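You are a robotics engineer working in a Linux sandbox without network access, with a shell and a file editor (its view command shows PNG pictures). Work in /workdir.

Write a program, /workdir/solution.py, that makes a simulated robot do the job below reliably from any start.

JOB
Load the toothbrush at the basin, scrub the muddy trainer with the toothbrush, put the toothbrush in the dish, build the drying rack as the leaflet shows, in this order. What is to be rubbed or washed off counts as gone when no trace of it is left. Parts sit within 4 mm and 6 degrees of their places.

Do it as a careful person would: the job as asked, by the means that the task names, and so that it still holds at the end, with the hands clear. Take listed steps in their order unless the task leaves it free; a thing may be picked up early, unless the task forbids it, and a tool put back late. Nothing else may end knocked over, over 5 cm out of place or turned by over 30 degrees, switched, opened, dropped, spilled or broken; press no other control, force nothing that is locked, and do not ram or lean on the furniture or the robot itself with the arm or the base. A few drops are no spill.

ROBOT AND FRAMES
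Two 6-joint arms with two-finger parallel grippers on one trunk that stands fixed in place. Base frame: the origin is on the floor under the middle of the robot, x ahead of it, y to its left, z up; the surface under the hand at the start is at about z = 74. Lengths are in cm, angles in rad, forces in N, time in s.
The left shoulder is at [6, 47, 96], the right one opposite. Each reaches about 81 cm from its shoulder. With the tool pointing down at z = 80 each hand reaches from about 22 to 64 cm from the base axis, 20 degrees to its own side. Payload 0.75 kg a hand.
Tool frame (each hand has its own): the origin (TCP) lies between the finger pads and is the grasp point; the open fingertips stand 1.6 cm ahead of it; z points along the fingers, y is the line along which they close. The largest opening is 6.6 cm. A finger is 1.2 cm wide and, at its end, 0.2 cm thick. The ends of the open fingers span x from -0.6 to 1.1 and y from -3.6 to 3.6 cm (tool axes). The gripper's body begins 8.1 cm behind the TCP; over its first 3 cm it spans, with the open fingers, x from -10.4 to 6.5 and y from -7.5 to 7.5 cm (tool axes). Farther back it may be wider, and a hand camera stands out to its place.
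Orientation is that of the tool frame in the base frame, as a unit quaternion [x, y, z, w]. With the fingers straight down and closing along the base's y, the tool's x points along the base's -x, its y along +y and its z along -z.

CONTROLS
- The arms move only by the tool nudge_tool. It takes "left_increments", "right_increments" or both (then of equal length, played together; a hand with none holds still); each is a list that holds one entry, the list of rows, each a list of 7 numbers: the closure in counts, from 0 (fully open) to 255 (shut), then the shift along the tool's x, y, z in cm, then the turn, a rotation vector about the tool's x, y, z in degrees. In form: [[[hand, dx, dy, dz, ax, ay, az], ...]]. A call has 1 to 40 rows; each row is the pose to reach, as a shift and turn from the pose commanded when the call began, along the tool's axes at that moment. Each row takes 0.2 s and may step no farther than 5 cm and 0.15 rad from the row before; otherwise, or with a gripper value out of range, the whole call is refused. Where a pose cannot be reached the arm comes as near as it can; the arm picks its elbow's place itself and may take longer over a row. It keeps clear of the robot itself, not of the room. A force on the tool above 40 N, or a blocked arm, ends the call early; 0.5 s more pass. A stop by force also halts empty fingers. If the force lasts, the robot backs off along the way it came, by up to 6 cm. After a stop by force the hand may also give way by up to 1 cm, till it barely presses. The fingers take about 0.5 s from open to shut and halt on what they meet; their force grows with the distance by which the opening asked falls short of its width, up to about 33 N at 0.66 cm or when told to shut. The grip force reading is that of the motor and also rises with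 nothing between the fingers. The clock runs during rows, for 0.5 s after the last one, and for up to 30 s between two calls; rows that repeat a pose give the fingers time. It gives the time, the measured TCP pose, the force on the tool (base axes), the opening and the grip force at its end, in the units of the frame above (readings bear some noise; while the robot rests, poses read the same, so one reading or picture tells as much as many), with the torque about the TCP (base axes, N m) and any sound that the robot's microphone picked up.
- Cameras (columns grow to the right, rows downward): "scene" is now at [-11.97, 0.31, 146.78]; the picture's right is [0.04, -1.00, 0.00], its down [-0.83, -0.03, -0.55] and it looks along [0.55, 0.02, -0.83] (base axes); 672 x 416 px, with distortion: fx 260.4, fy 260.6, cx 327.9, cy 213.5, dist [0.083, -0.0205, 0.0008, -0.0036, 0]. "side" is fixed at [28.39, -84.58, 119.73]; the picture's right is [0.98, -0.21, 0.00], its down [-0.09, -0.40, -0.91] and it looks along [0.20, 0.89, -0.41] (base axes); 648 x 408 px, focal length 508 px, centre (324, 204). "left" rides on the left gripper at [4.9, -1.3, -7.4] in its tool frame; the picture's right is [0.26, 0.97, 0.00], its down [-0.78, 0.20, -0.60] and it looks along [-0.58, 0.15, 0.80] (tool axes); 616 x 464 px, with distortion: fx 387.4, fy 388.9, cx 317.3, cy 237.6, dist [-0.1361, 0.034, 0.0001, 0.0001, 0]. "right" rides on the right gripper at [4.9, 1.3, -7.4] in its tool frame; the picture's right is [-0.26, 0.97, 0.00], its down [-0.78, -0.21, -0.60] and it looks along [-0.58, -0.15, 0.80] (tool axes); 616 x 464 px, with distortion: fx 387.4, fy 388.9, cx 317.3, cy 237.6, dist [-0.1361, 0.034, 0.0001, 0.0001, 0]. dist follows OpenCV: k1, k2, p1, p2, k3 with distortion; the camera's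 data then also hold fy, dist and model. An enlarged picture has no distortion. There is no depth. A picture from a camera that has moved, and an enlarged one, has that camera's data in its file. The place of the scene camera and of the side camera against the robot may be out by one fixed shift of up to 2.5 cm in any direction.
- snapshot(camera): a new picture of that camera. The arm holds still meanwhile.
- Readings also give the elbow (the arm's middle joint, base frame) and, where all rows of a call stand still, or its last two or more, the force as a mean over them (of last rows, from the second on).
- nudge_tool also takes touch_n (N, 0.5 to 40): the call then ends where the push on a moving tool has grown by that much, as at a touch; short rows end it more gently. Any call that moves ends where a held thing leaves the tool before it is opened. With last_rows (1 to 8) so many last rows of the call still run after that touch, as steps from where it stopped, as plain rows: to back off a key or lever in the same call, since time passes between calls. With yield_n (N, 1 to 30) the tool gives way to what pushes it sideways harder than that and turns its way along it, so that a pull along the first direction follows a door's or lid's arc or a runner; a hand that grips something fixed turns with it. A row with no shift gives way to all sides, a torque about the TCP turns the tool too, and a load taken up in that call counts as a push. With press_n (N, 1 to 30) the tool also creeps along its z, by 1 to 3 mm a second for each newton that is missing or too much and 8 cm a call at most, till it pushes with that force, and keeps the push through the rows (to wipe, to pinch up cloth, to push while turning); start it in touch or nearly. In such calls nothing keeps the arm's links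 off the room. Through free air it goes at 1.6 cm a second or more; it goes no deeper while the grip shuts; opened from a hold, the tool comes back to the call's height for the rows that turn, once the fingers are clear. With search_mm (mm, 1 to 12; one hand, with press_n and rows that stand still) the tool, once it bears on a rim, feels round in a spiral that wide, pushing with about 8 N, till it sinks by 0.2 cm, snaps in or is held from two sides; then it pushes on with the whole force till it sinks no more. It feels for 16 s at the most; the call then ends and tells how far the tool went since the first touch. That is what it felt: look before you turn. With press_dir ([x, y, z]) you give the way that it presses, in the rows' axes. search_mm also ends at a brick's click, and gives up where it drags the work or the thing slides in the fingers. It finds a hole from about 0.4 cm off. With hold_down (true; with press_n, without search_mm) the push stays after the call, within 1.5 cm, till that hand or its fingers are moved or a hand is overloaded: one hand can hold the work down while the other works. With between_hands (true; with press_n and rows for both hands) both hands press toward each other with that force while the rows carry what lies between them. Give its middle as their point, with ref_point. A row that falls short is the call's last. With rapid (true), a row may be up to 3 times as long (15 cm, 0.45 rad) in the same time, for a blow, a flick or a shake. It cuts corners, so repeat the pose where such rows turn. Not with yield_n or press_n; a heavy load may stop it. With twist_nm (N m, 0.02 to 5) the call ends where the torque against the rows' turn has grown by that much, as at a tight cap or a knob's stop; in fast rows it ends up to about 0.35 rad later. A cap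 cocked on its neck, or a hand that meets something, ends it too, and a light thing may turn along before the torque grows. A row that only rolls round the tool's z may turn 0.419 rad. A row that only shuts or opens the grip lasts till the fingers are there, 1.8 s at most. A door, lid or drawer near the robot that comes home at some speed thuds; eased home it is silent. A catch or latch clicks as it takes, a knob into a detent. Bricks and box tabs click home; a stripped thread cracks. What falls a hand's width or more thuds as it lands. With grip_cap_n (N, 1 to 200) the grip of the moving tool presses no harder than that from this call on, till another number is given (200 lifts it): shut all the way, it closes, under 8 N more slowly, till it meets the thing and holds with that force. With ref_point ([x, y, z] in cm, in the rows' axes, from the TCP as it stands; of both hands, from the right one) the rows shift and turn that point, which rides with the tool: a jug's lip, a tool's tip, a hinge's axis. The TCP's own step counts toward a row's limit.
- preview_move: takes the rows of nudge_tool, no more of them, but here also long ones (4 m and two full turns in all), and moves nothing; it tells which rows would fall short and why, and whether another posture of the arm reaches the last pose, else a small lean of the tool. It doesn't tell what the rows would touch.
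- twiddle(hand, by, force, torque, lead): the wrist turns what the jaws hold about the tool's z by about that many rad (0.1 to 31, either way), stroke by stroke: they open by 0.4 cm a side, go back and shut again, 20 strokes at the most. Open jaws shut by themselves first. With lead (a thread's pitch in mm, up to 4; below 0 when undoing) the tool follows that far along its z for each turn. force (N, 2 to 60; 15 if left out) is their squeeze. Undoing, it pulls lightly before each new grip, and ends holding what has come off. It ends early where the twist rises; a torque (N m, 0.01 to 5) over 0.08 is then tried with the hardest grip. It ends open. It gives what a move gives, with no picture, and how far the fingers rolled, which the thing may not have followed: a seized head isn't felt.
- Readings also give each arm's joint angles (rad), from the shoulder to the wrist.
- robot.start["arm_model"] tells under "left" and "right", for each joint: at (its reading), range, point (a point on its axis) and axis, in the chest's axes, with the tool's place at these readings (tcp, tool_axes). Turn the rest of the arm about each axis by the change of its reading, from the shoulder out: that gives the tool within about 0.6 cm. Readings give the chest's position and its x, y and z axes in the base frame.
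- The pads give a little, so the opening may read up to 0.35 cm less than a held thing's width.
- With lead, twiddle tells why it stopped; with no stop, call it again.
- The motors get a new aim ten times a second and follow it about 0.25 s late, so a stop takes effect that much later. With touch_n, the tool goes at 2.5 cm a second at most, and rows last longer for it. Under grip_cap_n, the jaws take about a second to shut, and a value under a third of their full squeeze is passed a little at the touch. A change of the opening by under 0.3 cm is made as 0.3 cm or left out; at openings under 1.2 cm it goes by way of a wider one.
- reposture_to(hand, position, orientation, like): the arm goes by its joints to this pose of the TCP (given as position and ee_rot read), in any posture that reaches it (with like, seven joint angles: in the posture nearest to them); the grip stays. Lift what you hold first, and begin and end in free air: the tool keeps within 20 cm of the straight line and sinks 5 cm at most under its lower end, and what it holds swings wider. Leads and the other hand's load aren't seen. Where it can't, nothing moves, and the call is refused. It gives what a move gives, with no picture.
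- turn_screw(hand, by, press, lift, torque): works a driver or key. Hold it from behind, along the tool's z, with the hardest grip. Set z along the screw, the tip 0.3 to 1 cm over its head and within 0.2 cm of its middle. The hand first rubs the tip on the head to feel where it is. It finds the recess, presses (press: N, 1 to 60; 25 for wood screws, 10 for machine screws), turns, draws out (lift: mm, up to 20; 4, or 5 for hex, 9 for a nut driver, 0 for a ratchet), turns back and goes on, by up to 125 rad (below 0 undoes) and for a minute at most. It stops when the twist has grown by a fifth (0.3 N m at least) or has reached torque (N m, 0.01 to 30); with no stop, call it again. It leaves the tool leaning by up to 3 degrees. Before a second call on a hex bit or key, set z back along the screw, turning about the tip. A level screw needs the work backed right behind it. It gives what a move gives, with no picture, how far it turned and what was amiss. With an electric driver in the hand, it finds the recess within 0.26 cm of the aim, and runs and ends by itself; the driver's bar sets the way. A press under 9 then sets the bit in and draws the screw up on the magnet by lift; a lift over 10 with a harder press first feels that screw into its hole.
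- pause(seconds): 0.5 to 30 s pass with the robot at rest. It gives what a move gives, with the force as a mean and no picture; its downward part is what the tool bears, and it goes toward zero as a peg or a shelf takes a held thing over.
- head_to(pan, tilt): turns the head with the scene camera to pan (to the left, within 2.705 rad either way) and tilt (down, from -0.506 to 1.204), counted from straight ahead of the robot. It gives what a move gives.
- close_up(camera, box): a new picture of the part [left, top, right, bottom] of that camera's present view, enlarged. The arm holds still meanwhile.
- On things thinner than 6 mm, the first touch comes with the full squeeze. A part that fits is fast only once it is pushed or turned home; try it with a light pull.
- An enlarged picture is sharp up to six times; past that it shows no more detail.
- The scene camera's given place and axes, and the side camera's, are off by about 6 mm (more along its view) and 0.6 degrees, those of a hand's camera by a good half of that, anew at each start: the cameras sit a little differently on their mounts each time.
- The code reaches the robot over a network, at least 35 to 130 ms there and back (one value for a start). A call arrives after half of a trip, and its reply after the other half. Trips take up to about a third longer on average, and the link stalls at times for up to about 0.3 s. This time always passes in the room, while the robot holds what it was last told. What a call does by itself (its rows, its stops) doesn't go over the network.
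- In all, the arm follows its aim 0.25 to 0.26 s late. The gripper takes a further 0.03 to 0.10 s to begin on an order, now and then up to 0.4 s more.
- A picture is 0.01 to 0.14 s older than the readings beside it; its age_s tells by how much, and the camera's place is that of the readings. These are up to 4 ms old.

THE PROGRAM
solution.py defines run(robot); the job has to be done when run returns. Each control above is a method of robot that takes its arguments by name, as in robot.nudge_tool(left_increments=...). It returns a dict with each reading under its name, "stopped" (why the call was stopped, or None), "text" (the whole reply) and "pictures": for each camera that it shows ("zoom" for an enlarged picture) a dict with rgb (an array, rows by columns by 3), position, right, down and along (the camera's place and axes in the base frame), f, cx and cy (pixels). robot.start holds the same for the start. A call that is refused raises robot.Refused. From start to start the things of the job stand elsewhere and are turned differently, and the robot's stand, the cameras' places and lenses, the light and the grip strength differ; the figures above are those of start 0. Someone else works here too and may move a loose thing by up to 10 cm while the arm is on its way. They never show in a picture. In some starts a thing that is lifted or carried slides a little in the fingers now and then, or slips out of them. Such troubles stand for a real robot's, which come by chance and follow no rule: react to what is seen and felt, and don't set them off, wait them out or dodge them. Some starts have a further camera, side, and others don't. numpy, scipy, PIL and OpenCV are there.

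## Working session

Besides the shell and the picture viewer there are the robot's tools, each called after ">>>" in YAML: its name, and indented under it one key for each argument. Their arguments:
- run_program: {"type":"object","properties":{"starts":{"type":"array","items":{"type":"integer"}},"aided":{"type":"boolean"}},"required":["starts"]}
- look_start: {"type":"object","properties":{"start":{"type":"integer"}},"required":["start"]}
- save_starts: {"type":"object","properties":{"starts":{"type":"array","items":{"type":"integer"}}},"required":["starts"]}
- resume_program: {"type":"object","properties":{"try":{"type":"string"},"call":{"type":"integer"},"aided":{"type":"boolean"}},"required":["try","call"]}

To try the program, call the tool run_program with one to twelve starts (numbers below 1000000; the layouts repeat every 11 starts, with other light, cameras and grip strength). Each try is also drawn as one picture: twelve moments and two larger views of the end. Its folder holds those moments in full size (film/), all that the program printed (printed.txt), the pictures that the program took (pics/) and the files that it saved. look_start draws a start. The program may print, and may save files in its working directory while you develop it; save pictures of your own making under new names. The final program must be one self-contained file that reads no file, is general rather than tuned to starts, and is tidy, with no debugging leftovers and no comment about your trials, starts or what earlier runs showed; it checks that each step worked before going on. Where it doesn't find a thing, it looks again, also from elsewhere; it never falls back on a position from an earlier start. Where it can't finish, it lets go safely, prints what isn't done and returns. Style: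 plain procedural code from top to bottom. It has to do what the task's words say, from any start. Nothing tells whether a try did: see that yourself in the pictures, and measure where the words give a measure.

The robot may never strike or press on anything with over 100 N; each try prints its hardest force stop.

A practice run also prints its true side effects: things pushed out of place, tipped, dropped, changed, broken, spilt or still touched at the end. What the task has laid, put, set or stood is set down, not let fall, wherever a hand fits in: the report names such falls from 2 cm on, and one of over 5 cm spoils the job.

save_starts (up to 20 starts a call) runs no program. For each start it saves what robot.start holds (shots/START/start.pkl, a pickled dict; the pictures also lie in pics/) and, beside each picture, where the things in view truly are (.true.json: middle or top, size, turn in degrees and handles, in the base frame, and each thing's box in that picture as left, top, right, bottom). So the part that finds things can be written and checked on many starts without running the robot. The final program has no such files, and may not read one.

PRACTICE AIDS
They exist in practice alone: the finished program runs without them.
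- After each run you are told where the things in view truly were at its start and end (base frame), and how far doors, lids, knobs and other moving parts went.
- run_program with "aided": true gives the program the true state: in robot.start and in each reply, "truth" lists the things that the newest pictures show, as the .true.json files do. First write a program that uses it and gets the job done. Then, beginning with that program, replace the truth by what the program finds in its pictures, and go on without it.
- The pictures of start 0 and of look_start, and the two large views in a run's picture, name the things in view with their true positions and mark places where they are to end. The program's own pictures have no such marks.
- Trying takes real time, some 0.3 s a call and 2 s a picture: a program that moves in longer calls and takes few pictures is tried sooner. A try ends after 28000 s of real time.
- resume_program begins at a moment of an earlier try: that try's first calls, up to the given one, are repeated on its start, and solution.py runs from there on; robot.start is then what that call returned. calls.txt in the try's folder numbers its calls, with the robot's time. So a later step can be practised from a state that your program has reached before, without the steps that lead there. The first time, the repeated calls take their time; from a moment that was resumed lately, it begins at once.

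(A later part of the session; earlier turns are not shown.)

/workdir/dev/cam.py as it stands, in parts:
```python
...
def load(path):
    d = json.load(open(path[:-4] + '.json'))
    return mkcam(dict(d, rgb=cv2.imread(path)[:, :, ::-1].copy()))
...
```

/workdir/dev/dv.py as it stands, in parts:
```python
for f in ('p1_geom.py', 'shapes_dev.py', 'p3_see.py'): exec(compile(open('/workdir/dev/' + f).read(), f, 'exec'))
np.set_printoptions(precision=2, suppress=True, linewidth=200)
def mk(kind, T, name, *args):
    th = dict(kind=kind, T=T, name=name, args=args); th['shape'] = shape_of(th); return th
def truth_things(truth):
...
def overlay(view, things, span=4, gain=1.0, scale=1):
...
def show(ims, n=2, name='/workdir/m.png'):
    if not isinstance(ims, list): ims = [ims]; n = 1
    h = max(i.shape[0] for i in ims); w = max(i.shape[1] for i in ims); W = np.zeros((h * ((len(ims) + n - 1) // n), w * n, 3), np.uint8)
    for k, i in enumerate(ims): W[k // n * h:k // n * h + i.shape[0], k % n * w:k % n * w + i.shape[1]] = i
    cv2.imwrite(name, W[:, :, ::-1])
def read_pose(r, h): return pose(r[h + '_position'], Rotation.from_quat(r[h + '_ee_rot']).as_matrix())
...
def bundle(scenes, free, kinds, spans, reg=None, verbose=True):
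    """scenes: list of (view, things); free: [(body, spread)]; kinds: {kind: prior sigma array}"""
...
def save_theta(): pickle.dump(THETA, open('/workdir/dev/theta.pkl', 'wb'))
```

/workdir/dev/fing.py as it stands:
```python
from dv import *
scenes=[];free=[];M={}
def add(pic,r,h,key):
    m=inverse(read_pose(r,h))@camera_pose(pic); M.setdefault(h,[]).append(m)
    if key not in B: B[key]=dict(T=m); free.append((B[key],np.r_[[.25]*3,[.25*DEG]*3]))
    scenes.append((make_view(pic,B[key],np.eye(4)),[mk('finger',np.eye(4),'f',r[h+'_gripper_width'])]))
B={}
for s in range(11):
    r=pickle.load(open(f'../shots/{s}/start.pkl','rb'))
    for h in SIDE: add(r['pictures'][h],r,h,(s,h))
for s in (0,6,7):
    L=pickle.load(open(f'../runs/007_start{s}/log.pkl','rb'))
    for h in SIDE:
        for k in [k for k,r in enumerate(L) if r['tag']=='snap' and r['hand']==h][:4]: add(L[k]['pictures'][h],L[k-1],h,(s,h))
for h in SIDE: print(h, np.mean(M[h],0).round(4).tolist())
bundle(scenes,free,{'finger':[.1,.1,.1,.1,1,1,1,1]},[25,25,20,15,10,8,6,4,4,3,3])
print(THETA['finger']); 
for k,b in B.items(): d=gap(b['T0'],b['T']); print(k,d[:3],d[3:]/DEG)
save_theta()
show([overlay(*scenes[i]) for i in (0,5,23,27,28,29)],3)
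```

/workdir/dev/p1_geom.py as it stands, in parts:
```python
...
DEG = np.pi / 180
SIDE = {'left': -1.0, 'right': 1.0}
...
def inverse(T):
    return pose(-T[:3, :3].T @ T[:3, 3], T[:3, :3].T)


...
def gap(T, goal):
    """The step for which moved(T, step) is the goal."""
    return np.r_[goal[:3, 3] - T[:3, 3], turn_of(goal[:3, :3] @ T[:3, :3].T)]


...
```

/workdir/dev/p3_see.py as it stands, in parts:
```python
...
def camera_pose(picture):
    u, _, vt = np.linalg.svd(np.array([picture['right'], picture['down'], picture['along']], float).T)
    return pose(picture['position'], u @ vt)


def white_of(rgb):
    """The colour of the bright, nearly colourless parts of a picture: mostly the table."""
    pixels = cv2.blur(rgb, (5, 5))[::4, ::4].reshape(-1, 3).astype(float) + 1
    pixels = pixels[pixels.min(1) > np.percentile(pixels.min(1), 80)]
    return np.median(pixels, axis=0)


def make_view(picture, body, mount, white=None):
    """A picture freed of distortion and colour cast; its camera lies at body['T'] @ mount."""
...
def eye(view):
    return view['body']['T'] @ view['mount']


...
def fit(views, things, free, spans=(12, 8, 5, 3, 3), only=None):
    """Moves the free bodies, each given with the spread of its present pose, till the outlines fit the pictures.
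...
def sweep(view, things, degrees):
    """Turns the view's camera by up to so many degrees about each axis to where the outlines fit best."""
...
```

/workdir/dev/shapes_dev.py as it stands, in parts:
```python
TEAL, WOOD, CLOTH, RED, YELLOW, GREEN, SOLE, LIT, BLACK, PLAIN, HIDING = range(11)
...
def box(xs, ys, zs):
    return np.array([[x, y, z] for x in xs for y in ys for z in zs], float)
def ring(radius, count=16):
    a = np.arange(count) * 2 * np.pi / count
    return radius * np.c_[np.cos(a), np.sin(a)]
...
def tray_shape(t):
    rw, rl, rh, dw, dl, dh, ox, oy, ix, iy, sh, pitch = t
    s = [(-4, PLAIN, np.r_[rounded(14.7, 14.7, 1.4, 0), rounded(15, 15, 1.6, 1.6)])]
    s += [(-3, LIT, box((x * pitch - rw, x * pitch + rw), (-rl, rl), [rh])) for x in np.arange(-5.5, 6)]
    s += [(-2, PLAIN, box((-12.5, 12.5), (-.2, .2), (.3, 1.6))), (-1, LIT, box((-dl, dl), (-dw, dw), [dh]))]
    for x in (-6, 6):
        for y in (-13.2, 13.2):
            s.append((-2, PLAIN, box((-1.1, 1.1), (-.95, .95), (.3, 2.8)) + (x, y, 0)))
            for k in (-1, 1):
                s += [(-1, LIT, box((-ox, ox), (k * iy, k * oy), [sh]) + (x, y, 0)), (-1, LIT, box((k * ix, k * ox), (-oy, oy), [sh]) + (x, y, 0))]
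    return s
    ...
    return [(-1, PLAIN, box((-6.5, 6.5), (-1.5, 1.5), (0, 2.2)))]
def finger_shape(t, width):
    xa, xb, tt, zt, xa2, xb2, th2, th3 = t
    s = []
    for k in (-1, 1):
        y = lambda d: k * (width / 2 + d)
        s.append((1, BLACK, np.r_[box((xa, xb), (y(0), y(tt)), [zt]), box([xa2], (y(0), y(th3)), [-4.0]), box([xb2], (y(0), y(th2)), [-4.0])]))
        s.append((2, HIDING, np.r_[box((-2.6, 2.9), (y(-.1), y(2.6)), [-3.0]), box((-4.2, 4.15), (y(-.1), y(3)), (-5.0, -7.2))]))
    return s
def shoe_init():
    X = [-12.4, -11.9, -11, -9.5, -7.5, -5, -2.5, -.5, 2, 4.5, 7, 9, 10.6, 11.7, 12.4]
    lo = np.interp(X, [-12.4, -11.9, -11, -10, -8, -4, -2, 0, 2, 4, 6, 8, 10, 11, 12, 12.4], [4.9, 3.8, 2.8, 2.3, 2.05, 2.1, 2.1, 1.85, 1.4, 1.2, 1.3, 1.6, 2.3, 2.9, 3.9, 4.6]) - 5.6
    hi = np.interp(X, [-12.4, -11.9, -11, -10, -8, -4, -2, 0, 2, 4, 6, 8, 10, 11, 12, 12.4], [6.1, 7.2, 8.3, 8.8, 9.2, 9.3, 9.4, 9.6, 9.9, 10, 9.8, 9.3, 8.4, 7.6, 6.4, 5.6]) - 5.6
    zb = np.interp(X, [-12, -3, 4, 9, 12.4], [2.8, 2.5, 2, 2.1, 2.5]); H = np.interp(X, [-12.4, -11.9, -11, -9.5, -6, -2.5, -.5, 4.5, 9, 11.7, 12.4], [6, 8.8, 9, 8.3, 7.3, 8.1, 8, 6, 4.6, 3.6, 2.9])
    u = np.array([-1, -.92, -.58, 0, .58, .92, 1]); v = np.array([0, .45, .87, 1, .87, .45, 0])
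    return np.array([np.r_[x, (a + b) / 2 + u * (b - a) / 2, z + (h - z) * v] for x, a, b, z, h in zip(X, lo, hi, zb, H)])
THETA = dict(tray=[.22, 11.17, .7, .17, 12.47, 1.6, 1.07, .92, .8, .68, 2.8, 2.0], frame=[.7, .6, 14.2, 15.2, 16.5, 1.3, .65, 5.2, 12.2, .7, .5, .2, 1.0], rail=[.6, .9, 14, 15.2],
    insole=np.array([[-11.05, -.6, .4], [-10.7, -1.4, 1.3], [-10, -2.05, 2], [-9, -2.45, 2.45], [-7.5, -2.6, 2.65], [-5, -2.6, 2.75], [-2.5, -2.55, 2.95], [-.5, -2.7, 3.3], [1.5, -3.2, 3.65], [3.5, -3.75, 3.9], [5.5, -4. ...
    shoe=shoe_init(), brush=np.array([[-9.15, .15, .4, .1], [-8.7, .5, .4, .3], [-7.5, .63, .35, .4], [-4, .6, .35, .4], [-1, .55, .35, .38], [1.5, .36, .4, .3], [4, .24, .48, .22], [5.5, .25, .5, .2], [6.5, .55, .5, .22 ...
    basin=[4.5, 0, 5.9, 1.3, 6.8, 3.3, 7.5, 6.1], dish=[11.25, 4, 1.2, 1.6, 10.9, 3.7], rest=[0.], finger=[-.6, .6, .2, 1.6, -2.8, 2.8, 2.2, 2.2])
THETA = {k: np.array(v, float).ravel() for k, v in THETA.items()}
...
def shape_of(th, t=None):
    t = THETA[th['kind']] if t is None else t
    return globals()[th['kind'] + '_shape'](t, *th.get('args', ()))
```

View /workdir/m.png

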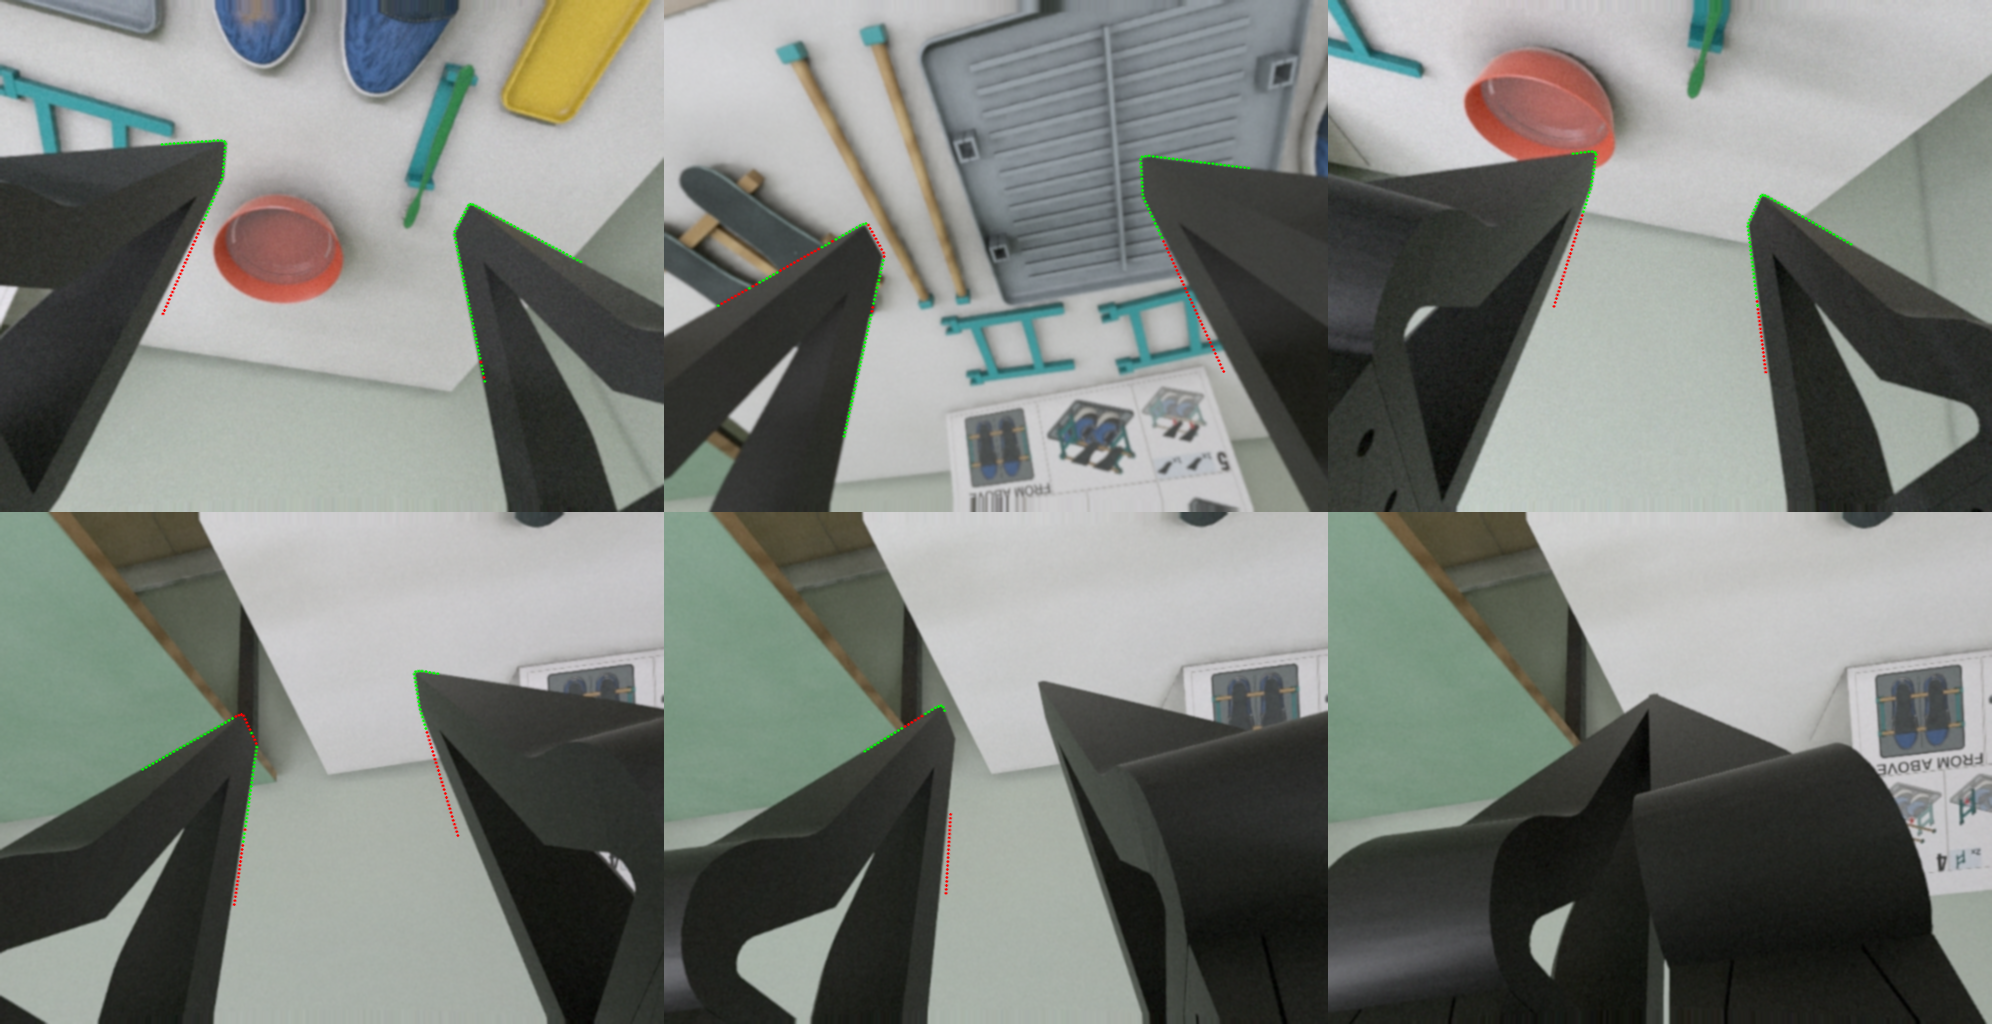

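```bash
cd /workdir/dev; python3 - <<'EOF'
s=open('shapes_dev.py').read()
a=s.index('def finger_shape'); b=s.index('def shoe_init')
s=s[:a]+'''def finger_shape(t, width):
    xa, xb, tt, zt, xa2, xb2, th2, th3, y0, y1, cx, cz, cr, c0, c1 = t
    s = []
    for k in (-1, 1):
        y = lambda d: k * (width / 2 + d)
        s.append((1, BLACK, np.r_[box((xa, xb), (y(y0), y(tt)), [zt]), box([xa2], (y(y1), y(th3)), [-5.5]), box([xb2], (y(y1), y(th2)), [-5.5])]))
        s.append((2, BLACK, np.concatenate([np.insert(ring(cr, 16) + (cx, cz), 1, y(d), 1) for d in (c0, c1)])))
    return s
'''+s[b:]
s=s.replace("finger=[-.6, .6, .2, 1.6, -2.8, 2.8, 2.2, 2.2]","finger=[-.5, .6, .2, 1.6, -2.4, 2.3, 2.7, 2.7, 0, .1, 2.9, -5.6, 1.0, .1, 2.6]")
open('shapes_dev.py','w').write(s)
s=open('fing.py').read()
s=s.replace("[.1,.1,.1,.1,1,1,1,1]","[.03,.03,.03,.01,.3,.3,.3,.3,.02,.1,.1,.1,.1,.1,.1]").replace("np.mean(M[h],0).round(4).tolist()","np.std(M[h],0)[:3,3]").replace("[25,25,20,15,10,8,6,4,4,3,3]","[25,25,25,25,20,20,15,15,10,10,8,8,6,6,4,4,4,3,3,3],verbose=False")
s=s.replace("for k,b in B.items(): d=gap(b['T0'],b['T']); print(k,d[:3],d[3:]/DEG)","D=np.array([gap(b['T0'],b['T'])/np.r_[1,1,1,DEG,DEG,DEG] for b in B.values()]); print(D.mean(0),D.std(0))")
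s=s.replace("show([overlay(*scenes[i]) for i in (0,5,23,27,28,29)],3)","show([overlay(*scenes[i])[::1,::1] for i in (0,27,28,29)],2)")
open('fing.py','w').write(s)
EOF
rm theta.pkl; python3 fing.py
```

```text
left [0.03 0.03 0.02]
right [0.02 0.02 0.02]
[-0.41  0.59  0.18  1.6  -2.9   2.03  3.23  2.8   0.    0.68  2.76 -5.66  0.8   0.27  2.59]
[-0.18  0.   -0.04 -0.02 -0.04 -0.04] [0.21 0.19 0.4  0.14 0.11 0.18]
```

View /workdir/m.png

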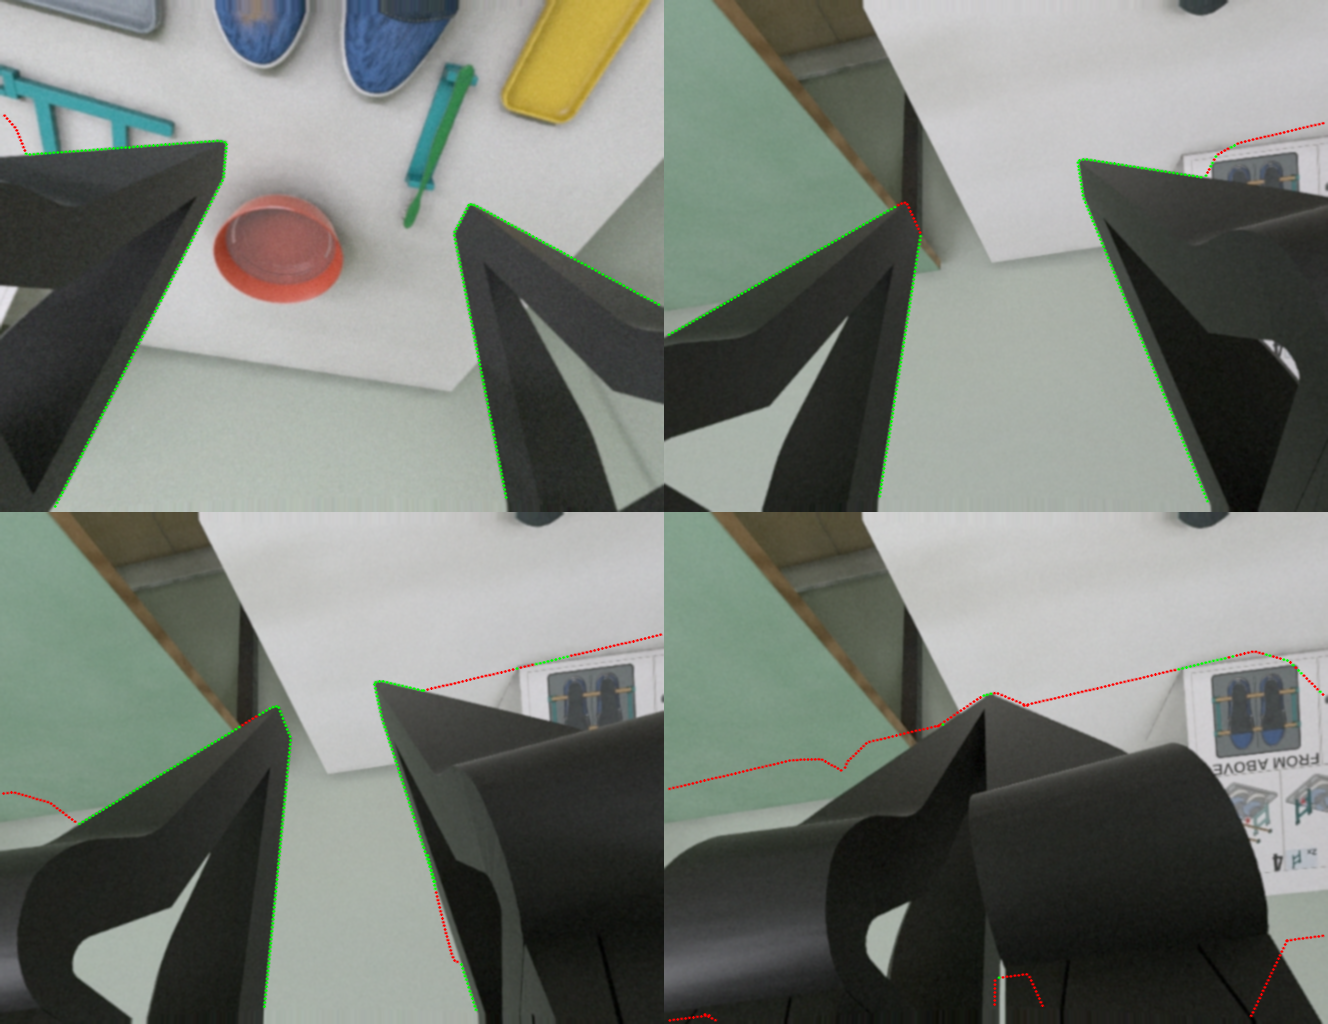

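```bash
cd /workdir/dev; python3 - <<'EOF'
from dv import *
THETA['finger']=np.array([-.23,.77,.18,1.6,-2.72,2.21,3.23,2.8,0,.68,2.55,-5.7,.75,.7,2.9]); save_theta()
EOF
sed -i 's/\[.03,.03,.03,.01,.3,.3,.3,.3,.02,.1,.1,.1,.1,.1,.1\]/[.05,.05,.03,.01,.1,.1,.1,.1,.02,.1,.1,.1,.1,.1,.1]/' fing.py; python3 fing.py
cat > ba1.py <<'EOF'
from dv import *
import sys
def load_run(s, run='007'):
    L=pickle.load(open(f'../runs/{run}_start{s}/log.pkl','rb'))
    tr={}
    for r in L:
        for t in r['truth']: tr[(t['name'],tuple(t.get('centre',())))]=t
    things=truth_things(list(tr.values()))
    scene=dict(T=None); sv=[]; hv=[]; mounts={}; white={}
    for k,r in enumerate(L):
        if r['hand']=='scene':
            p=list(r['pictures'].values())[0]
            if scene['T'] is None: scene['T']=camera_pose(p); white['scene']=white_of(p['rgb']); continue
            sv.append(make_view(p,scene,np.eye(4)))
    for h in SIDE:
        K=[k for k,r in enumerate(L) if r['tag']=='snap' and r['hand']==h]
        m=dict(T=inverse(read_pose(L[K[0]-1],h))@camera_pose(L[K[0]]['pictures'][h])); m0=m['T'].copy()
        f=mk('finger',np.eye(4),'f',6.61); f['shape']=[p for p in f['shape'] if p[0]==1]
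        vs=[make_view(L[k]['pictures'][h],m,np.eye(4)) for k in [K[0]]+K[6:10]]
        r=fit(vs,[f],[(m,np.r_[[.3]*3,[.25*DEG]*3])],spans=(30,20,12,6,3,3)); print(h,gap(m0,m['T']),r['share'])
        for k in K[5:]:
            body=dict(T=camera_pose(L[k]['pictures'][h])@inverse(m0),q=np.array(L[k-1][h+'_joint angles'])[[0,1,3,4,5,6]],hand=h,k=k)
            body['read']=body['T'].copy(); v=make_view(L[k]['pictures'][h],body,m['T'])
            v['fing']=mk('finger',body['T'],'f',6.61); v['fing']['shape']=[(l,HIDING,p) for l,_,p in v['fing']['shape']]; v['fing']['kind']='hide'
            hv.append(v)
    return things,scene,sv,hv
def hide_shape(t,w): return [(l,HIDING,p) for l,_,p in finger_shape(THETA['finger'],w)]
import dv; dv.hide_shape=hide_shape; THETA['hide']=np.zeros(1)
if __name__=='__main__':
    s=int(sys.argv[1]); things,scene,sv,hv=load_run(s)
    T0=scene['T'].copy()
    r=fit(sv,things,[(scene,np.r_[[1.5]*3,[.6*DEG]*3])],spans=(40,30,20,12,8,5,3)); d=gap(T0,scene['T']); print('scene',d[:3],d[3:]/DEG,r['share'])
    for v in hv:
        b=v['body']; ts=things+[v['fing']]
        sweep(v,ts,7)
        for sp in (16,10,6,4,3):
            v['fing']['T']=b['T']; r=fit([v],ts,[(b,np.r_[[1]*3,[2*DEG]*3])],spans=(sp,))
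        v['fing']['T']=b['T']; d=gap(b['read'],b['T']); b['good']=(r['seen']*r['share']).sum()/max(r['seen'].sum(),1)
        print(b['hand'],b['k'],d[:3],d[3:]/DEG,b['read'][:3,:3].T@d[3:]/DEG,'%.2f %d'%(b['good'],r['seen'].sum()))
    pickle.dump((things,scene,sv,hv),open(f'ba_{s}.pkl','wb'))
EOF
time python3 ba1.py 0
```

```text
left [0.03 0.03 0.02]
right [0.02 0.02 0.02]
[-0.22  0.78  0.17  1.6  -2.73  2.23  3.17  2.79 -0.    0.69  2.47 -5.61  0.72  0.76  2.86]
[-0.01  0.   -0.03 -0.01 -0.01 -0.04] [0.21 0.19 0.4  0.14 0.13 0.19]
left [-0.02 -0.09 -0.5   0.   -0.01 -0.  ] [0.94]
right [-0.13  0.21 -0.04  0.    0.   -0.  ] [0.93]
scene [-0.52  0.27 -1.62] [ 0.56 -0.74 -0.22] [0.62 0.86 0.42 0.52 0.84 0.9  0.72 0.54 0.42 0.35 0.54 0.   0.54]
left 26 [-0.58 -0.8  -0.54] [-1.05 -6.16  0.32] [-0.11 -6.22 -0.73] 0.58 6377
left 28 [-0.66  0.08 -0.67] [ 2.59 -5.04  1.47] [ 2.07 -5.47  0.31] 0.59 3631
left 30 [-1.2  -0.45 -0.39] [-0.09 -5.9   0.6 ] [-4.22 -4.16  0.3 ] 0.74 7063
left 32 [ 0.6  -0.25  0.45] [ 0.62 -0.74  2.41] [ 1.23 -1.44 -1.78] 0.59 4282
left 34 [-0.11 -0.14 -0.48] [ 3.33 -4.06  1.38] [-3.41 -4.01 -1.35] 0.73 1458
left 45 [-0.   -1.27 -0.16] [-0.88 -4.56  1.01] [ 4.2  -2.15 -0.55] 0.63 7024
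left 47 [-0.21 -0.14  0.09] [-1.35 -5.05 -0.76] [-2.71 -4.51 -0.48] 0.49 5305
left 49 [ 0.06  0.26 -0.83] [ 5.32 -3.3   1.73] [-1.16 -6.3  -1.07] 0.74 1952
left 51 [-0.29 -0.54 -0.15] [ 1.72 -5.78  0.8 ] [-3.48 -4.98 -0.25] 0.59 4016
left 53 [ 0.4  -0.83  0.33] [ 2.2  -1.59  1.15] [-0.99 -2.02 -1.9 ] 0.41 8329
left 64 [-0.41  0.52 -0.95] [ 3.24 -4.3   1.44] [-5.57  0.19 -0.05] 0.56 5502
left 66 [-0.98 -1.08  0.18] [-2.06 -5.24 -0.41] [ 1.5  -5.37  0.88] 0.65 6132
left 68 [-0.4  -1.61 -0.68] [-2.58 -5.32 -1.  ] [ 0.01 -5.9  -1.06] 0.64 6227
left 70 [-0.2  -0.58  0.15] [ 0.94 -5.31  0.8 ] [ 1.11 -5.34 -0.14] 0.82 1946
left 72 [-0.22  0.78 -0.27] [ 3.55 -4.64  0.37] [-5.84 -0.38  0.12] 0.74 2812
left 83 [ 0.09 -0.54 -0.55] [ 2.53 -6.24 -0.92] [-5.68 -3.05 -2.15] 0.74 2593
left 85 [-0.06 -0.61 -1.22] [ 2.98 -6.15  0.83] [-2.71 -5.92 -2.24] 0.54 3770
left 87 [-0.55 -0.6  -0.63] [ 1.25 -5.06  2.52] [ 2.71 -5.05 -0.78] 0.63 3801
left 89 [-0.65 -0.73 -0.58] [-0.43 -6.09  1.03] [-2.42 -5.67 -0.52] 0.59 7682
left 91 [-0.6  -0.21 -0.43] [ 2.39 -5.81  1.51] [-4.59 -4.53 -0.38] 0.64 3537
left 102 [-0.94 -1.28 -0.39] [-2.28 -5.99 -1.14] [-1.86 -6.13 -1.19] 0.67 6241
left 104 [-1.39 -0.65 -0.51] [-0.33 -5.64  0.76] [ 4.8  -3.03  0.53] 0.80 6392
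left 106 [-0.46 -0.59 -0.89] [ 4.21 -5.82  0.94] [-1.2  -6.58 -2.79] 0.74 2096
left 108 [-1.59 -0.93 -0.94] [-0.2  -5.18  1.11] [-2.31 -4.62 -1.2 ] 0.94 8879
left 110 [ 1.74 -0.01 -0.49] [ 1.52  4.41 -3.16] [-0.14  5.22  2.12] 0.39 3733
left 121 [-0.71 -0.4  -0.68] [ 4.77 -6.    0.81] [ 2.69 -7.17 -0.77] 0.65 2222
right 135 [-0.36 -0.01 -0.04] [-0.34 -1.84  3.17] [ 0.94  0.44 -3.54] 0.73 5908
right 137 [ 0.08  0.14 -0.34] [-1.14 -1.53  3.28] [ 0.73  0.72 -3.65] 0.69 6818
right 139 [ 0.17 -0.16 -0.  ] [0.33 0.08 3.66] [ 0.12 -0.04 -3.67] 0.81 4131
right 141 [-0.35 -0.01  0.02] [-0.11 -0.91  3.08] [ 0.97  0.51 -3.03] 0.82 2768
right 143 [-0.26  0.08 -0.09] [-1.14 -1.35  3.75] [-0.09 -0.92 -4.04] 0.86 2318
right 154 [-0.35  0.07 -0.22] [-0.59 -2.    3.43] [ 1.3   0.51 -3.77] 0.69 6319
right 156 [ 0.13 -0.34 -0.1 ] [ 0.03 -0.25  3.84] [-0.57 -0.26 -3.79] 0.83 3204
right 158 [ 0.05  0.21 -0.01] [-1.38 -0.97  3.3 ] [ 0.13  1.37 -3.44] 0.67 5280
right 160 [-0.03 -0.09  0.17] [0.55 0.51 3.21] [-0.18 -0.39 -3.26] 0.81 4263
right 162 [-1.32  0.22 -0.48] [-0.27 -2.53  2.9 ] [ 1.39  0.47 -3.57] 0.82 6018
right 173 [-0.02  0.37 -0.24] [-1.52 -0.08  2.36] [ 0.93 -0.57 -2.59] 0.69 2025
right 175 [-0.32 -0.41 -0.27] [ 1.6  -1.7   3.15] [-0.95 -0.62 -3.75] 0.74 1703
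right 177 [-0.18  0.09  0.12] [-0.58 -0.93  3.67] [ 0.84 -0.04 -3.74] 0.73 5799
right 179 [ 0.94 -0.32  0.41] [1.77 1.02 2.98] [ 0.17  1.73 -3.16] 0.59 4571
right 181 [-0.46  0.21  0.36] [-1.66 -0.1   3.1 ] [ 1.6   0.25 -3.13] 0.83 2197
right 192 [ 0.77 -0.3   0.16] [0.98 1.14 3.74] [ 0.66  1.55 -3.66] 0.77 2128
right 194 [0.11 0.42 0.24] [-1.03 -0.1   3.51] [ 1.52  1.05 -3.15] 0.75 5112
right 196 [0.17 0.13 0.48] [-1.31 -0.63  3.72] [ 1.36  1.16 -3.57] 0.86 1334
right 198 [-0.26  0.09 -0.22] [-0.17 -2.08  3.07] [ 1.3   0.08 -3.48] 0.72 5205
right 200 [-0.79  0.34  0.14] [-1.94  0.12  1.21] [ 0.82  1.52 -1.5 ] 0.61 806
right 211 [-1.07 -0.2  -0.62] [ 0.23 -1.74  2.6 ] [ 0.16 -1.21 -2.89] 0.82 1744
right 213 [-0.1  -0.53 -0.2 ] [ 1.51 -0.45  3.12] [-0.67 -0.49 -3.4 ] 0.71 1920
right 215 [ 0.17 -0.21 -0.09] [ 1.18 -0.09  3.2 ] [ 0.17  0.03 -3.41] 0.78 4010
right 217 [-0.13  0.08 -0.08] [-0.56 -1.34  3.39] [ 0.84  1.   -3.45] 0.66 5577
right 219 [ 0.52 -0.61 -0.55] [ 0.7  -0.28  3.91] [-0.65  1.09 -3.78] 0.81 1706
right 230 [ 0.   -0.06 -0.05] [-0.01  1.16  3.04] [ 0.61 -0.12 -3.2 ] 0.72 3172
real	0m10.359s
user	0m11.549s
sys	0m0.669s
```

```bash
cd /workdir/dev; python3 ba1.py 7 | head -3; python3 ba1.py 6 | head -3; cat > ba2.py <<'EOF'
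from ba1 import *
import os
def load_all():
    if os.path.exists('ba_all.pkl'): return pickle.load(open('ba_all.pkl','rb'))
    return [pickle.load(open(f'ba_{s}.pkl','rb')) for s in (0,7,6)]
def setup(R,thr=.56):
    scenes=[];free=[]
    for things,scene,sv,hv in R:
        free.append((scene,np.r_[[1.5]*3,[.6*DEG]*3]))
        for t in things: free.append((t,np.array([.04,.04,0,0,0,.35*DEG]) if t['kind'] not in('insole','brush') else np.array([.3,.3,0,0,0,.35*DEG]) if t['kind']=='insole' else np.array([.04,.04,.03,.001,.3*DEG,.35*DEG])))
        scenes+=[(v,things) for v in sv]
        for v in hv:
            if v['body']['good']>thr:
                scenes.append((v,things+[v['fing']])); free.append((v['body'],np.r_[[1]*3,[2*DEG]*3]))
                v['prep']=lambda v=v: v['fing'].update(T=v['body']['T'])
    return scenes,free
def store(R):
    for r in R:
        for v in r[3]: v.pop('prep',None)
    pickle.dump(R,open('ba_all.pkl','wb')); save_theta()
def smooth(n,m,cols,w,t0):
    A=[]
    for i in range(1,n-1):
        for c in cols:
            a=np.zeros(n*m); a[(i-1)*m+c]=1;a[i*m+c]=-2;a[(i+1)*m+c]=1; A.append(a*w)
    A=np.array(A); return A,A@t0
if __name__=='__main__':
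    R=load_all(); scenes,free=setup(R,float(sys.argv[1]))
    sh=np.full((15,15),.3); sh[:,0]=0; sh[[0,1,-1,-2],0]=.1
    ins=np.full((17,3),.2); ins[:,0]=0; ins[-1,0]=.1; ins[-2,0]=.05
    br=np.full((12,4),.1); br[:,0]=0
    kinds=dict(tray=[.1,.1,.1,.1,.1,.1,.1,.1,.1,.1,.01,.002],frame=[.1,.02,.1,.1,.02,.02,.1,.1,.1,.1,.1,.05,.05],rail=[.1,.1,.1,.1],insole=ins.ravel(),shoe=sh.ravel(),brush=br.ravel(),basin=[.3,0,.3,0,.3,0,.3,.1],dish=.1)
    A,b=smooth(15,15,range(1,15),3,shoe_init().ravel())
    bundle(scenes,free,kinds,eval(sys.argv[2]),reg=dict(shoe=(A,b)))
    for k in ('tray','frame','rail','basin','dish'): print(k,THETA[k].round(3).tolist())
    for things,scene,sv,hv in R:
        for v in hv:
            b=v['body']; ts=things+[v['fing']]; v['fing']['shape']=shape_of(v['fing'])
            if b['good']<=float(sys.argv[1]):
                b['T']=b['read'].copy(); v['fing']['T']=b['T']; sweep(v,ts,8)
                for sp in (16,10,6,4,3): v['fing']['T']=b['T']; r=fit([v],ts,[(b,np.r_[[1]*3,[2*DEG]*3])],spans=(sp,))
                b.pop('T0',None)
            v['fing']['T']=b['T']; r=fit([v],ts,[],spans=(3,)); b['good']=(r['seen']*r['share']).sum()/max(r['seen'].sum(),1)
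        print(np.sort([v['body']['good'] for v in hv]))
    store(R)
EOF
time python3 ba2.py .56 "[14,12,10,8,8,6,6,5]"; time python3 ba2.py .68 "[8,6,6,5,4,4,3,3]"
```

```text
left [-0.21  0.23 -0.08 -0.   -0.   -0.01] [0.91]
right [ 0.08 -0.39 -0.07  0.    0.    0.01] [0.91]
scene [ 0.87 -0.47 -0.61] [0.07 0.23 0.4 ] [0.66 0.44 0.16 0.89 0.39 0.49 0.15 0.48 0.19 0.18 0.22 0.   0.84]
left [-0.09 -0.11  0.08  0.    0.   -0.01] [0.91]
right [ 0.02  0.13 -0.18  0.   -0.    0.  ] [0.88]
scene [ 1.48 -0.46 -0.45] [-0.62  0.54  0.01] [0.74 0.9  0.12 0.95 0.21 0.52 0.23 0.53 0.1  0.08 0.18 0.73 0.  ]
14 {'brush': 0.08, 'basin': 0.067, 'shoe': 0.14, 'tray': 0.077, 'frame': 0.112, 'rail': 0.036, 'insole': 0.119, 'dish': 0.03}
12 {'brush': 0.041, 'basin': 0.067, 'shoe': 0.065, 'tray': 0.073, 'frame': 0.061, 'rail': 0.02, 'insole': 0.034, 'dish': 0.027}
10 {'brush': 0.04, 'basin': 0.068, 'shoe': 0.053, 'tray': 0.068, 'frame': 0.06, 'rail': 0.019, 'insole': 0.023, 'dish': 0.027}
8 {'brush': 0.039, 'basin': 0.066, 'shoe': 0.05, 'tray': 0.06, 'frame': 0.056, 'rail': 0.018, 'insole': 0.021, 'dish': 0.025}
8 {'brush': 0.039, 'basin': 0.062, 'shoe': 0.046, 'tray': 0.062, 'frame': 0.05, 'rail': 0.016, 'insole': 0.019, 'dish': 0.025}
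6 {'brush': 0.039, 'basin': 0.06, 'shoe': 0.043, 'tray': 0.065, 'frame': 0.047, 'rail': 0.016, 'insole': 0.018, 'dish': 0.024}
6 {'brush': 0.037, 'basin': 0.059, 'shoe': 0.04, 'tray': 0.064, 'frame': 0.041, 'rail': 0.015, 'insole': 0.018, 'dish': 0.023}
5 {'brush': 0.037, 'basin': 0.058, 'shoe': 0.038, 'tray': 0.062, 'frame': 0.037, 'rail': 0.014, 'insole': 0.018, 'dish': 0.022}
tray [0.326, 11.165, 0.813, 0.193, 12.466, 1.851, 1.035, 0.941, 0.732, 0.634, 2.722, 1.99]
frame [0.654, 0.52, 14.216, 15.135, 16.403, 1.252, 0.696, 5.146, 12.153, 0.627, 0.417, 0.268, 0.952]
rail [0.575, 0.819, 14.04, 15.088]
basin [4.635, 0.0, 5.929, 1.3, 6.877, 3.3, 7.436, 6.022]
dish [11.27, 4.01, 1.301, 1.452, 10.846, 3.716]
[0.45 0.54 0.56 0.64 0.75 0.75 0.75 0.78 0.79 0.8  0.8  0.82 0.82 0.82 0.83 0.83 0.84 0.84 0.84 0.85 0.85 0.86 0.86 0.87 0.87 0.88 0.9  0.9  0.91 0.91 0.91 0.94 0.95 0.95 0.95 0.96 0.96 0.96 0.96
 0.97 0.97 0.98 0.99 0.99 0.99 0.99 0.99 0.99 1.   1.   1.   1.  ]
[0.72 0.73 0.74 0.75 0.75 0.75 0.75 0.75 0.76 0.76 0.77 0.78 0.78 0.78 0.78 0.79 0.8  0.8  0.8  0.8  0.83 0.83 0.84 0.86 0.86 0.87 0.87 0.87 0.87 0.88 0.88 0.89 0.89 0.91 0.92 0.92 0.93 0.93 0.93
 0.96 0.96 0.96 0.97 0.97 0.99 0.99 0.99 1.   1.   1.   1.   1.  ]
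[0.65 0.67 0.67 0.71 0.73 0.73 0.74 0.74 0.75 0.76 0.77 0.78 0.78 0.79 0.81 0.82 0.84 0.85 0.86 0.87 0.87 0.88 0.88 0.89 0.89 0.9  0.9  0.92 0.92 0.94 0.95 0.96 0.96 0.96 0.97 0.97 0.98 0.98 0.98
 0.99 0.99 0.99 0.99 0.99 0.99 1.   1.   1.   1.   1.   1.   1.  ]
8 {'brush': 0.037, 'basin': 0.057, 'shoe': 0.039, 'tray': 0.064, 'frame': 0.036, 'rail': 0.014, 'insole': 0.018, 'dish': 0.023}
6 {'brush': 0.037, 'basin': 0.055, 'shoe': 0.038, 'tray': 0.069, 'frame': 0.037, 'rail': 0.015, 'insole': 0.017, 'dish': 0.023}
6 {'brush': 0.036, 'basin': 0.055, 'shoe': 0.036, 'tray': 0.068, 'frame': 0.035, 'rail': 0.014, 'insole': 0.018, 'dish': 0.023}
5 {'brush': 0.036, 'basin': 0.054, 'shoe': 0.035, 'tray': 0.067, 'frame': 0.033, 'rail': 0.014, 'insole': 0.017, 'dish': 0.023}
4 {'brush': 0.035, 'basin': 0.052, 'shoe': 0.032, 'tray': 0.062, 'frame': 0.031, 'rail': 0.014, 'insole': 0.017, 'dish': 0.021}
4 {'brush': 0.035, 'basin': 0.052, 'shoe': 0.032, 'tray': 0.058, 'frame': 0.029, 'rail': 0.013, 'insole': 0.017, 'dish': 0.02}
3 {'brush': 0.033, 'basin': 0.051, 'shoe': 0.03, 'tray': 0.051, 'frame': 0.029, 'rail': 0.013, 'insole': 0.017, 'dish': 0.02}
3 {'brush': 0.032, 'basin': 0.052, 'shoe': 0.029, 'tray': 0.045, 'frame': 0.028, 'rail': 0.013, 'insole': 0.017, 'dish': 0.02}
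tray [0.303, 11.14, 0.913, 0.191, 12.474, 1.879, 1.032, 0.939, 0.731, 0.631, 2.719, 1.985]
frame [0.659, 0.515, 14.209, 15.131, 16.387, 1.255, 0.692, 5.152, 12.152, 0.649, 0.421, 0.268, 0.929]
rail [0.576, 0.821, 14.053, 15.096]
basin [4.658, 0.0, 5.924, 1.3, 6.884, 3.3, 7.465, 6.037]
dish [11.266, 4.02, 1.328, 1.407, 11.015, 3.73]
[0.45 0.56 0.65 0.7  0.74 0.75 0.77 0.78 0.79 0.79 0.8  0.81 0.81 0.82 0.82 0.82 0.82 0.82 0.83 0.84 0.85 0.85 0.85 0.86 0.86 0.87 0.88 0.9  0.91 0.92 0.92 0.94 0.94 0.95 0.95 0.96 0.97 0.97 0.97
 0.97 0.97 0.98 0.99 0.99 0.99 0.99 0.99 0.99 0.99 1.   1.   1.  ]
[0.74 0.74 0.75 0.75 0.75 0.75 0.76 0.76 0.76 0.76 0.76 0.76 0.77 0.78 0.78 0.78 0.79 0.81 0.82 0.83 0.84 0.85 0.85 0.86 0.87 0.87 0.87 0.88 0.88 0.89 0.89 0.9  0.9  0.91 0.92 0.92 0.93 0.94 0.96
 0.96 0.96 0.96 0.97 0.97 0.98 0.99 0.99 0.99 0.99 0.99 0.99 0.99]
[0.64 0.65 0.7  0.72 0.73 0.74 0.74 0.77 0.79 0.8  0.8  0.8  0.81 0.82 0.82 0.83 0.85 0.85 0.86 0.87 0.88 0.88 0.89 0.89 0.89 0.89 0.9  0.93 0.94 0.94 0.94 0.95 0.95 0.95 0.96 0.97 0.97 0.98 0.98
 0.98 0.99 0.99 0.99 0.99 0.99 0.99 1.   1.   1.   1.   1.   1.  ]
real	0m38.024s
user	1m5.706s
sys	0m2.245s

real	0m34.075s
user	1m2.595s
sys	0m0.979s
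```

```bash
cd /workdir/dev; cat > v1.py <<'EOF'
from ba2 import *
R=load_all()
things,scene,sv,hv=R[1]
for t in things: t['shape']=shape_of(t)
o=sorted(hv,key=lambda v:v['body']['good'])
show([overlay(v,things+[v['fing']],3) for v in (o[1],o[8])]+[overlay(sv[5],things,3),overlay(sv[3],things,3)],2)
EOF
python3 v1.py
```

```text
(no output)
```

View /workdir/m.png

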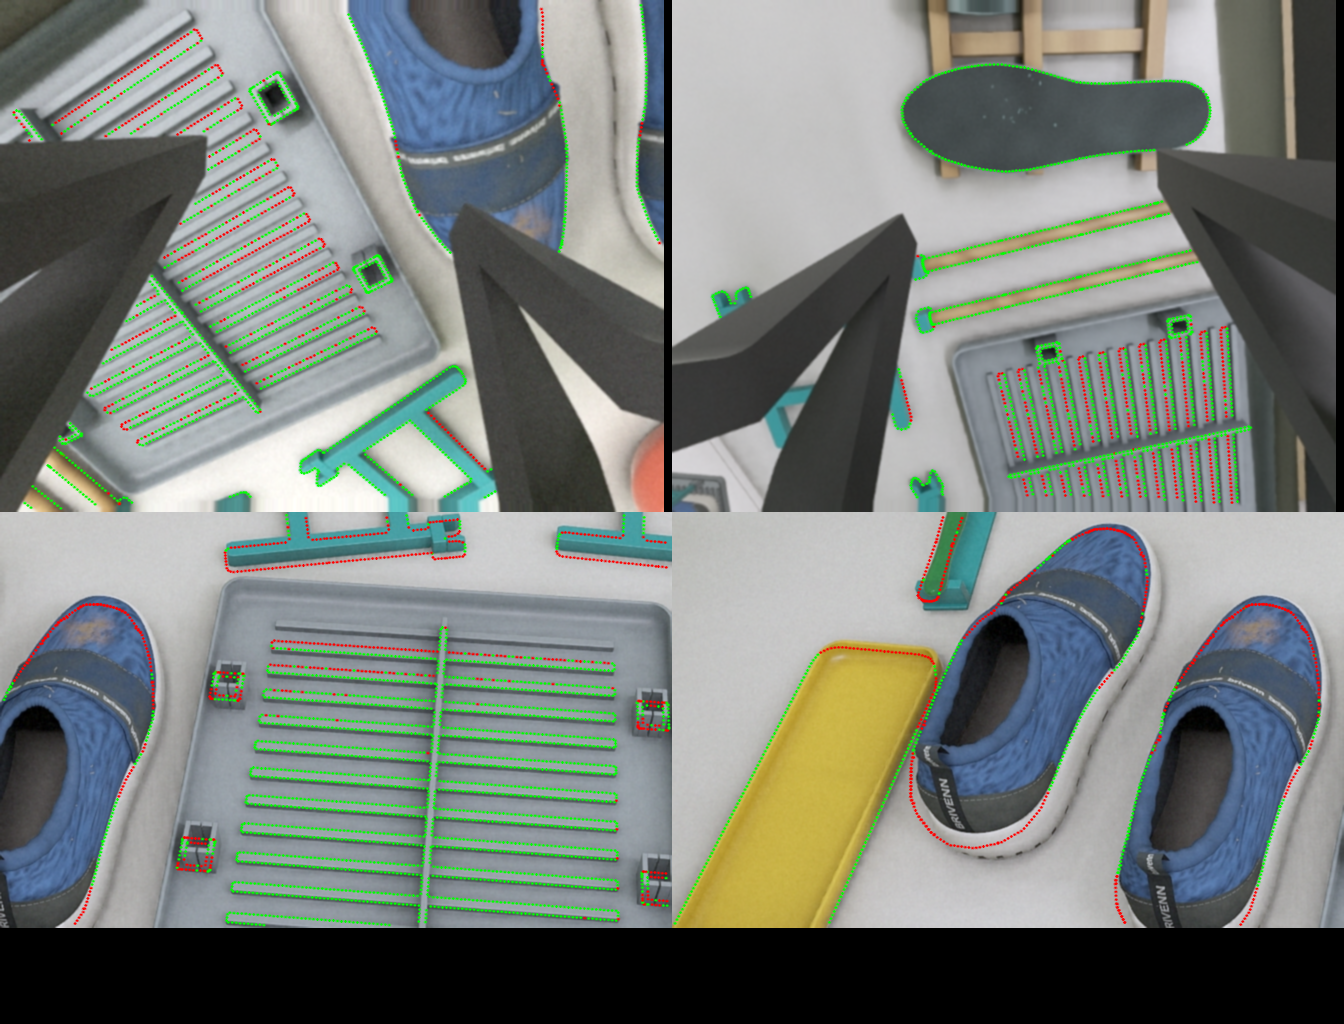

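```bash
cd /workdir/dev; sed -i 's/np.arange(-5.5, 6)/np.arange(-6, 7)/' shapes_dev.py; python3 - <<'EOF'
from ba2 import *
THETA['tray']=np.array([.22,11.0,.75,.19,12.47,1.8,1.04,.93,.75,.64,2.78,1.955])
R=load_all()
for things,scene,sv,hv in R:
    for t in things: t['T']=t['T0'].copy(); t['shape']=shape_of(t)
    scene['T']=scene['T0'].copy()
    r=fit(sv,things,[(scene,np.r_[[2.5]*3,[.8*DEG]*3])],spans=(50,40,30,20,12,8,5,3),only=[t for t in things if t['kind']!='tray']); print(r['share'])
store(R)
EOF
sed -i 's/.01,.002\],frame/.01,.02],frame/' ba2.py; python3 ba2.py .6 "[10,8,6,6,5,4,4,3,3,3,3,3]" | tail -12 | cut -c1-200; python3 v1.py
```

```text
[0.96 0.91 0.93 0.5  0.92 0.93 1.   0.65 0.92 0.17 1.   0.   0.97]
[0.98 0.89 0.87 0.68 1.   0.97 0.98 0.87 0.92 0.18 1.   0.   0.99]
[0.98 0.64 0.91 0.53 0.98 0.98 0.92 0.99 0.86 0.23 0.56 0.99 0.  ]
3 {'brush': 0.03, 'basin': 0.039, 'shoe': 0.026, 'tray': 0.015, 'frame': 0.022, 'rail': 0.012, 'insole': 0.017, 'dish': 0.014}
tray [0.266, 11.15, 0.817, 0.191, 12.463, 1.922, 1.034, 0.94, 0.731, 0.631, 2.761, 1.998]
frame [0.66, 0.52, 14.214, 15.133, 16.389, 1.256, 0.692, 5.157, 12.159, 0.652, 0.421, 0.257, 0.923]
rail [0.576, 0.822, 14.058, 15.104]
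basin [4.749, 0.0, 5.951, 1.3, 6.882, 3.3, 7.466, 6.013]
dish [11.249, 4.016, 1.327, 1.444, 11.025, 3.718]
[0.39 0.47 0.58 0.6  0.63 0.64 0.68 0.95 0.95 0.95 0.96 0.96 0.96 0.96 0.96 0.96 0.97 0.97 0.97 0.97 0.97 0.97 0.97 0.97 0.98 0.98 0.98 0.98 0.98 0.98 0.98 0.98 0.99 0.99 0.99 0.99 0.99 0.99 0.99
 0.99 0.99 0.99 0.99 0.99 0.99 0.99 0.99 1.   1.   1.   1.   1.  ]
[0.51 0.55 0.56 0.58 0.59 0.61 0.8  0.93 0.94 0.94 0.94 0.95 0.95 0.95 0.97 0.97 0.97 0.97 0.97 0.97 0.97 0.97 0.97 0.97 0.97 0.97 0.98 0.98 0.98 0.98 0.98 0.98 0.98 0.99 0.99 0.99 0.99 0.99 0.99
 0.99 0.99 0.99 0.99 0.99 1.   1.   1.   1.   1.   1.   1.   1.  ]
[0.46 0.48 0.5  0.52 0.53 0.56 0.6  0.81 0.89 0.9  0.92 0.93 0.93 0.93 0.94 0.94 0.94 0.95 0.95 0.96 0.96 0.96 0.96 0.97 0.97 0.97 0.97 0.97 0.97 0.97 0.98 0.98 0.98 0.99 0.99 0.99 0.99 0.99 0.99
 0.99 0.99 0.99 1.   1.   1.   1.   1.   1.   1.   1.   1.   1.  ]
```

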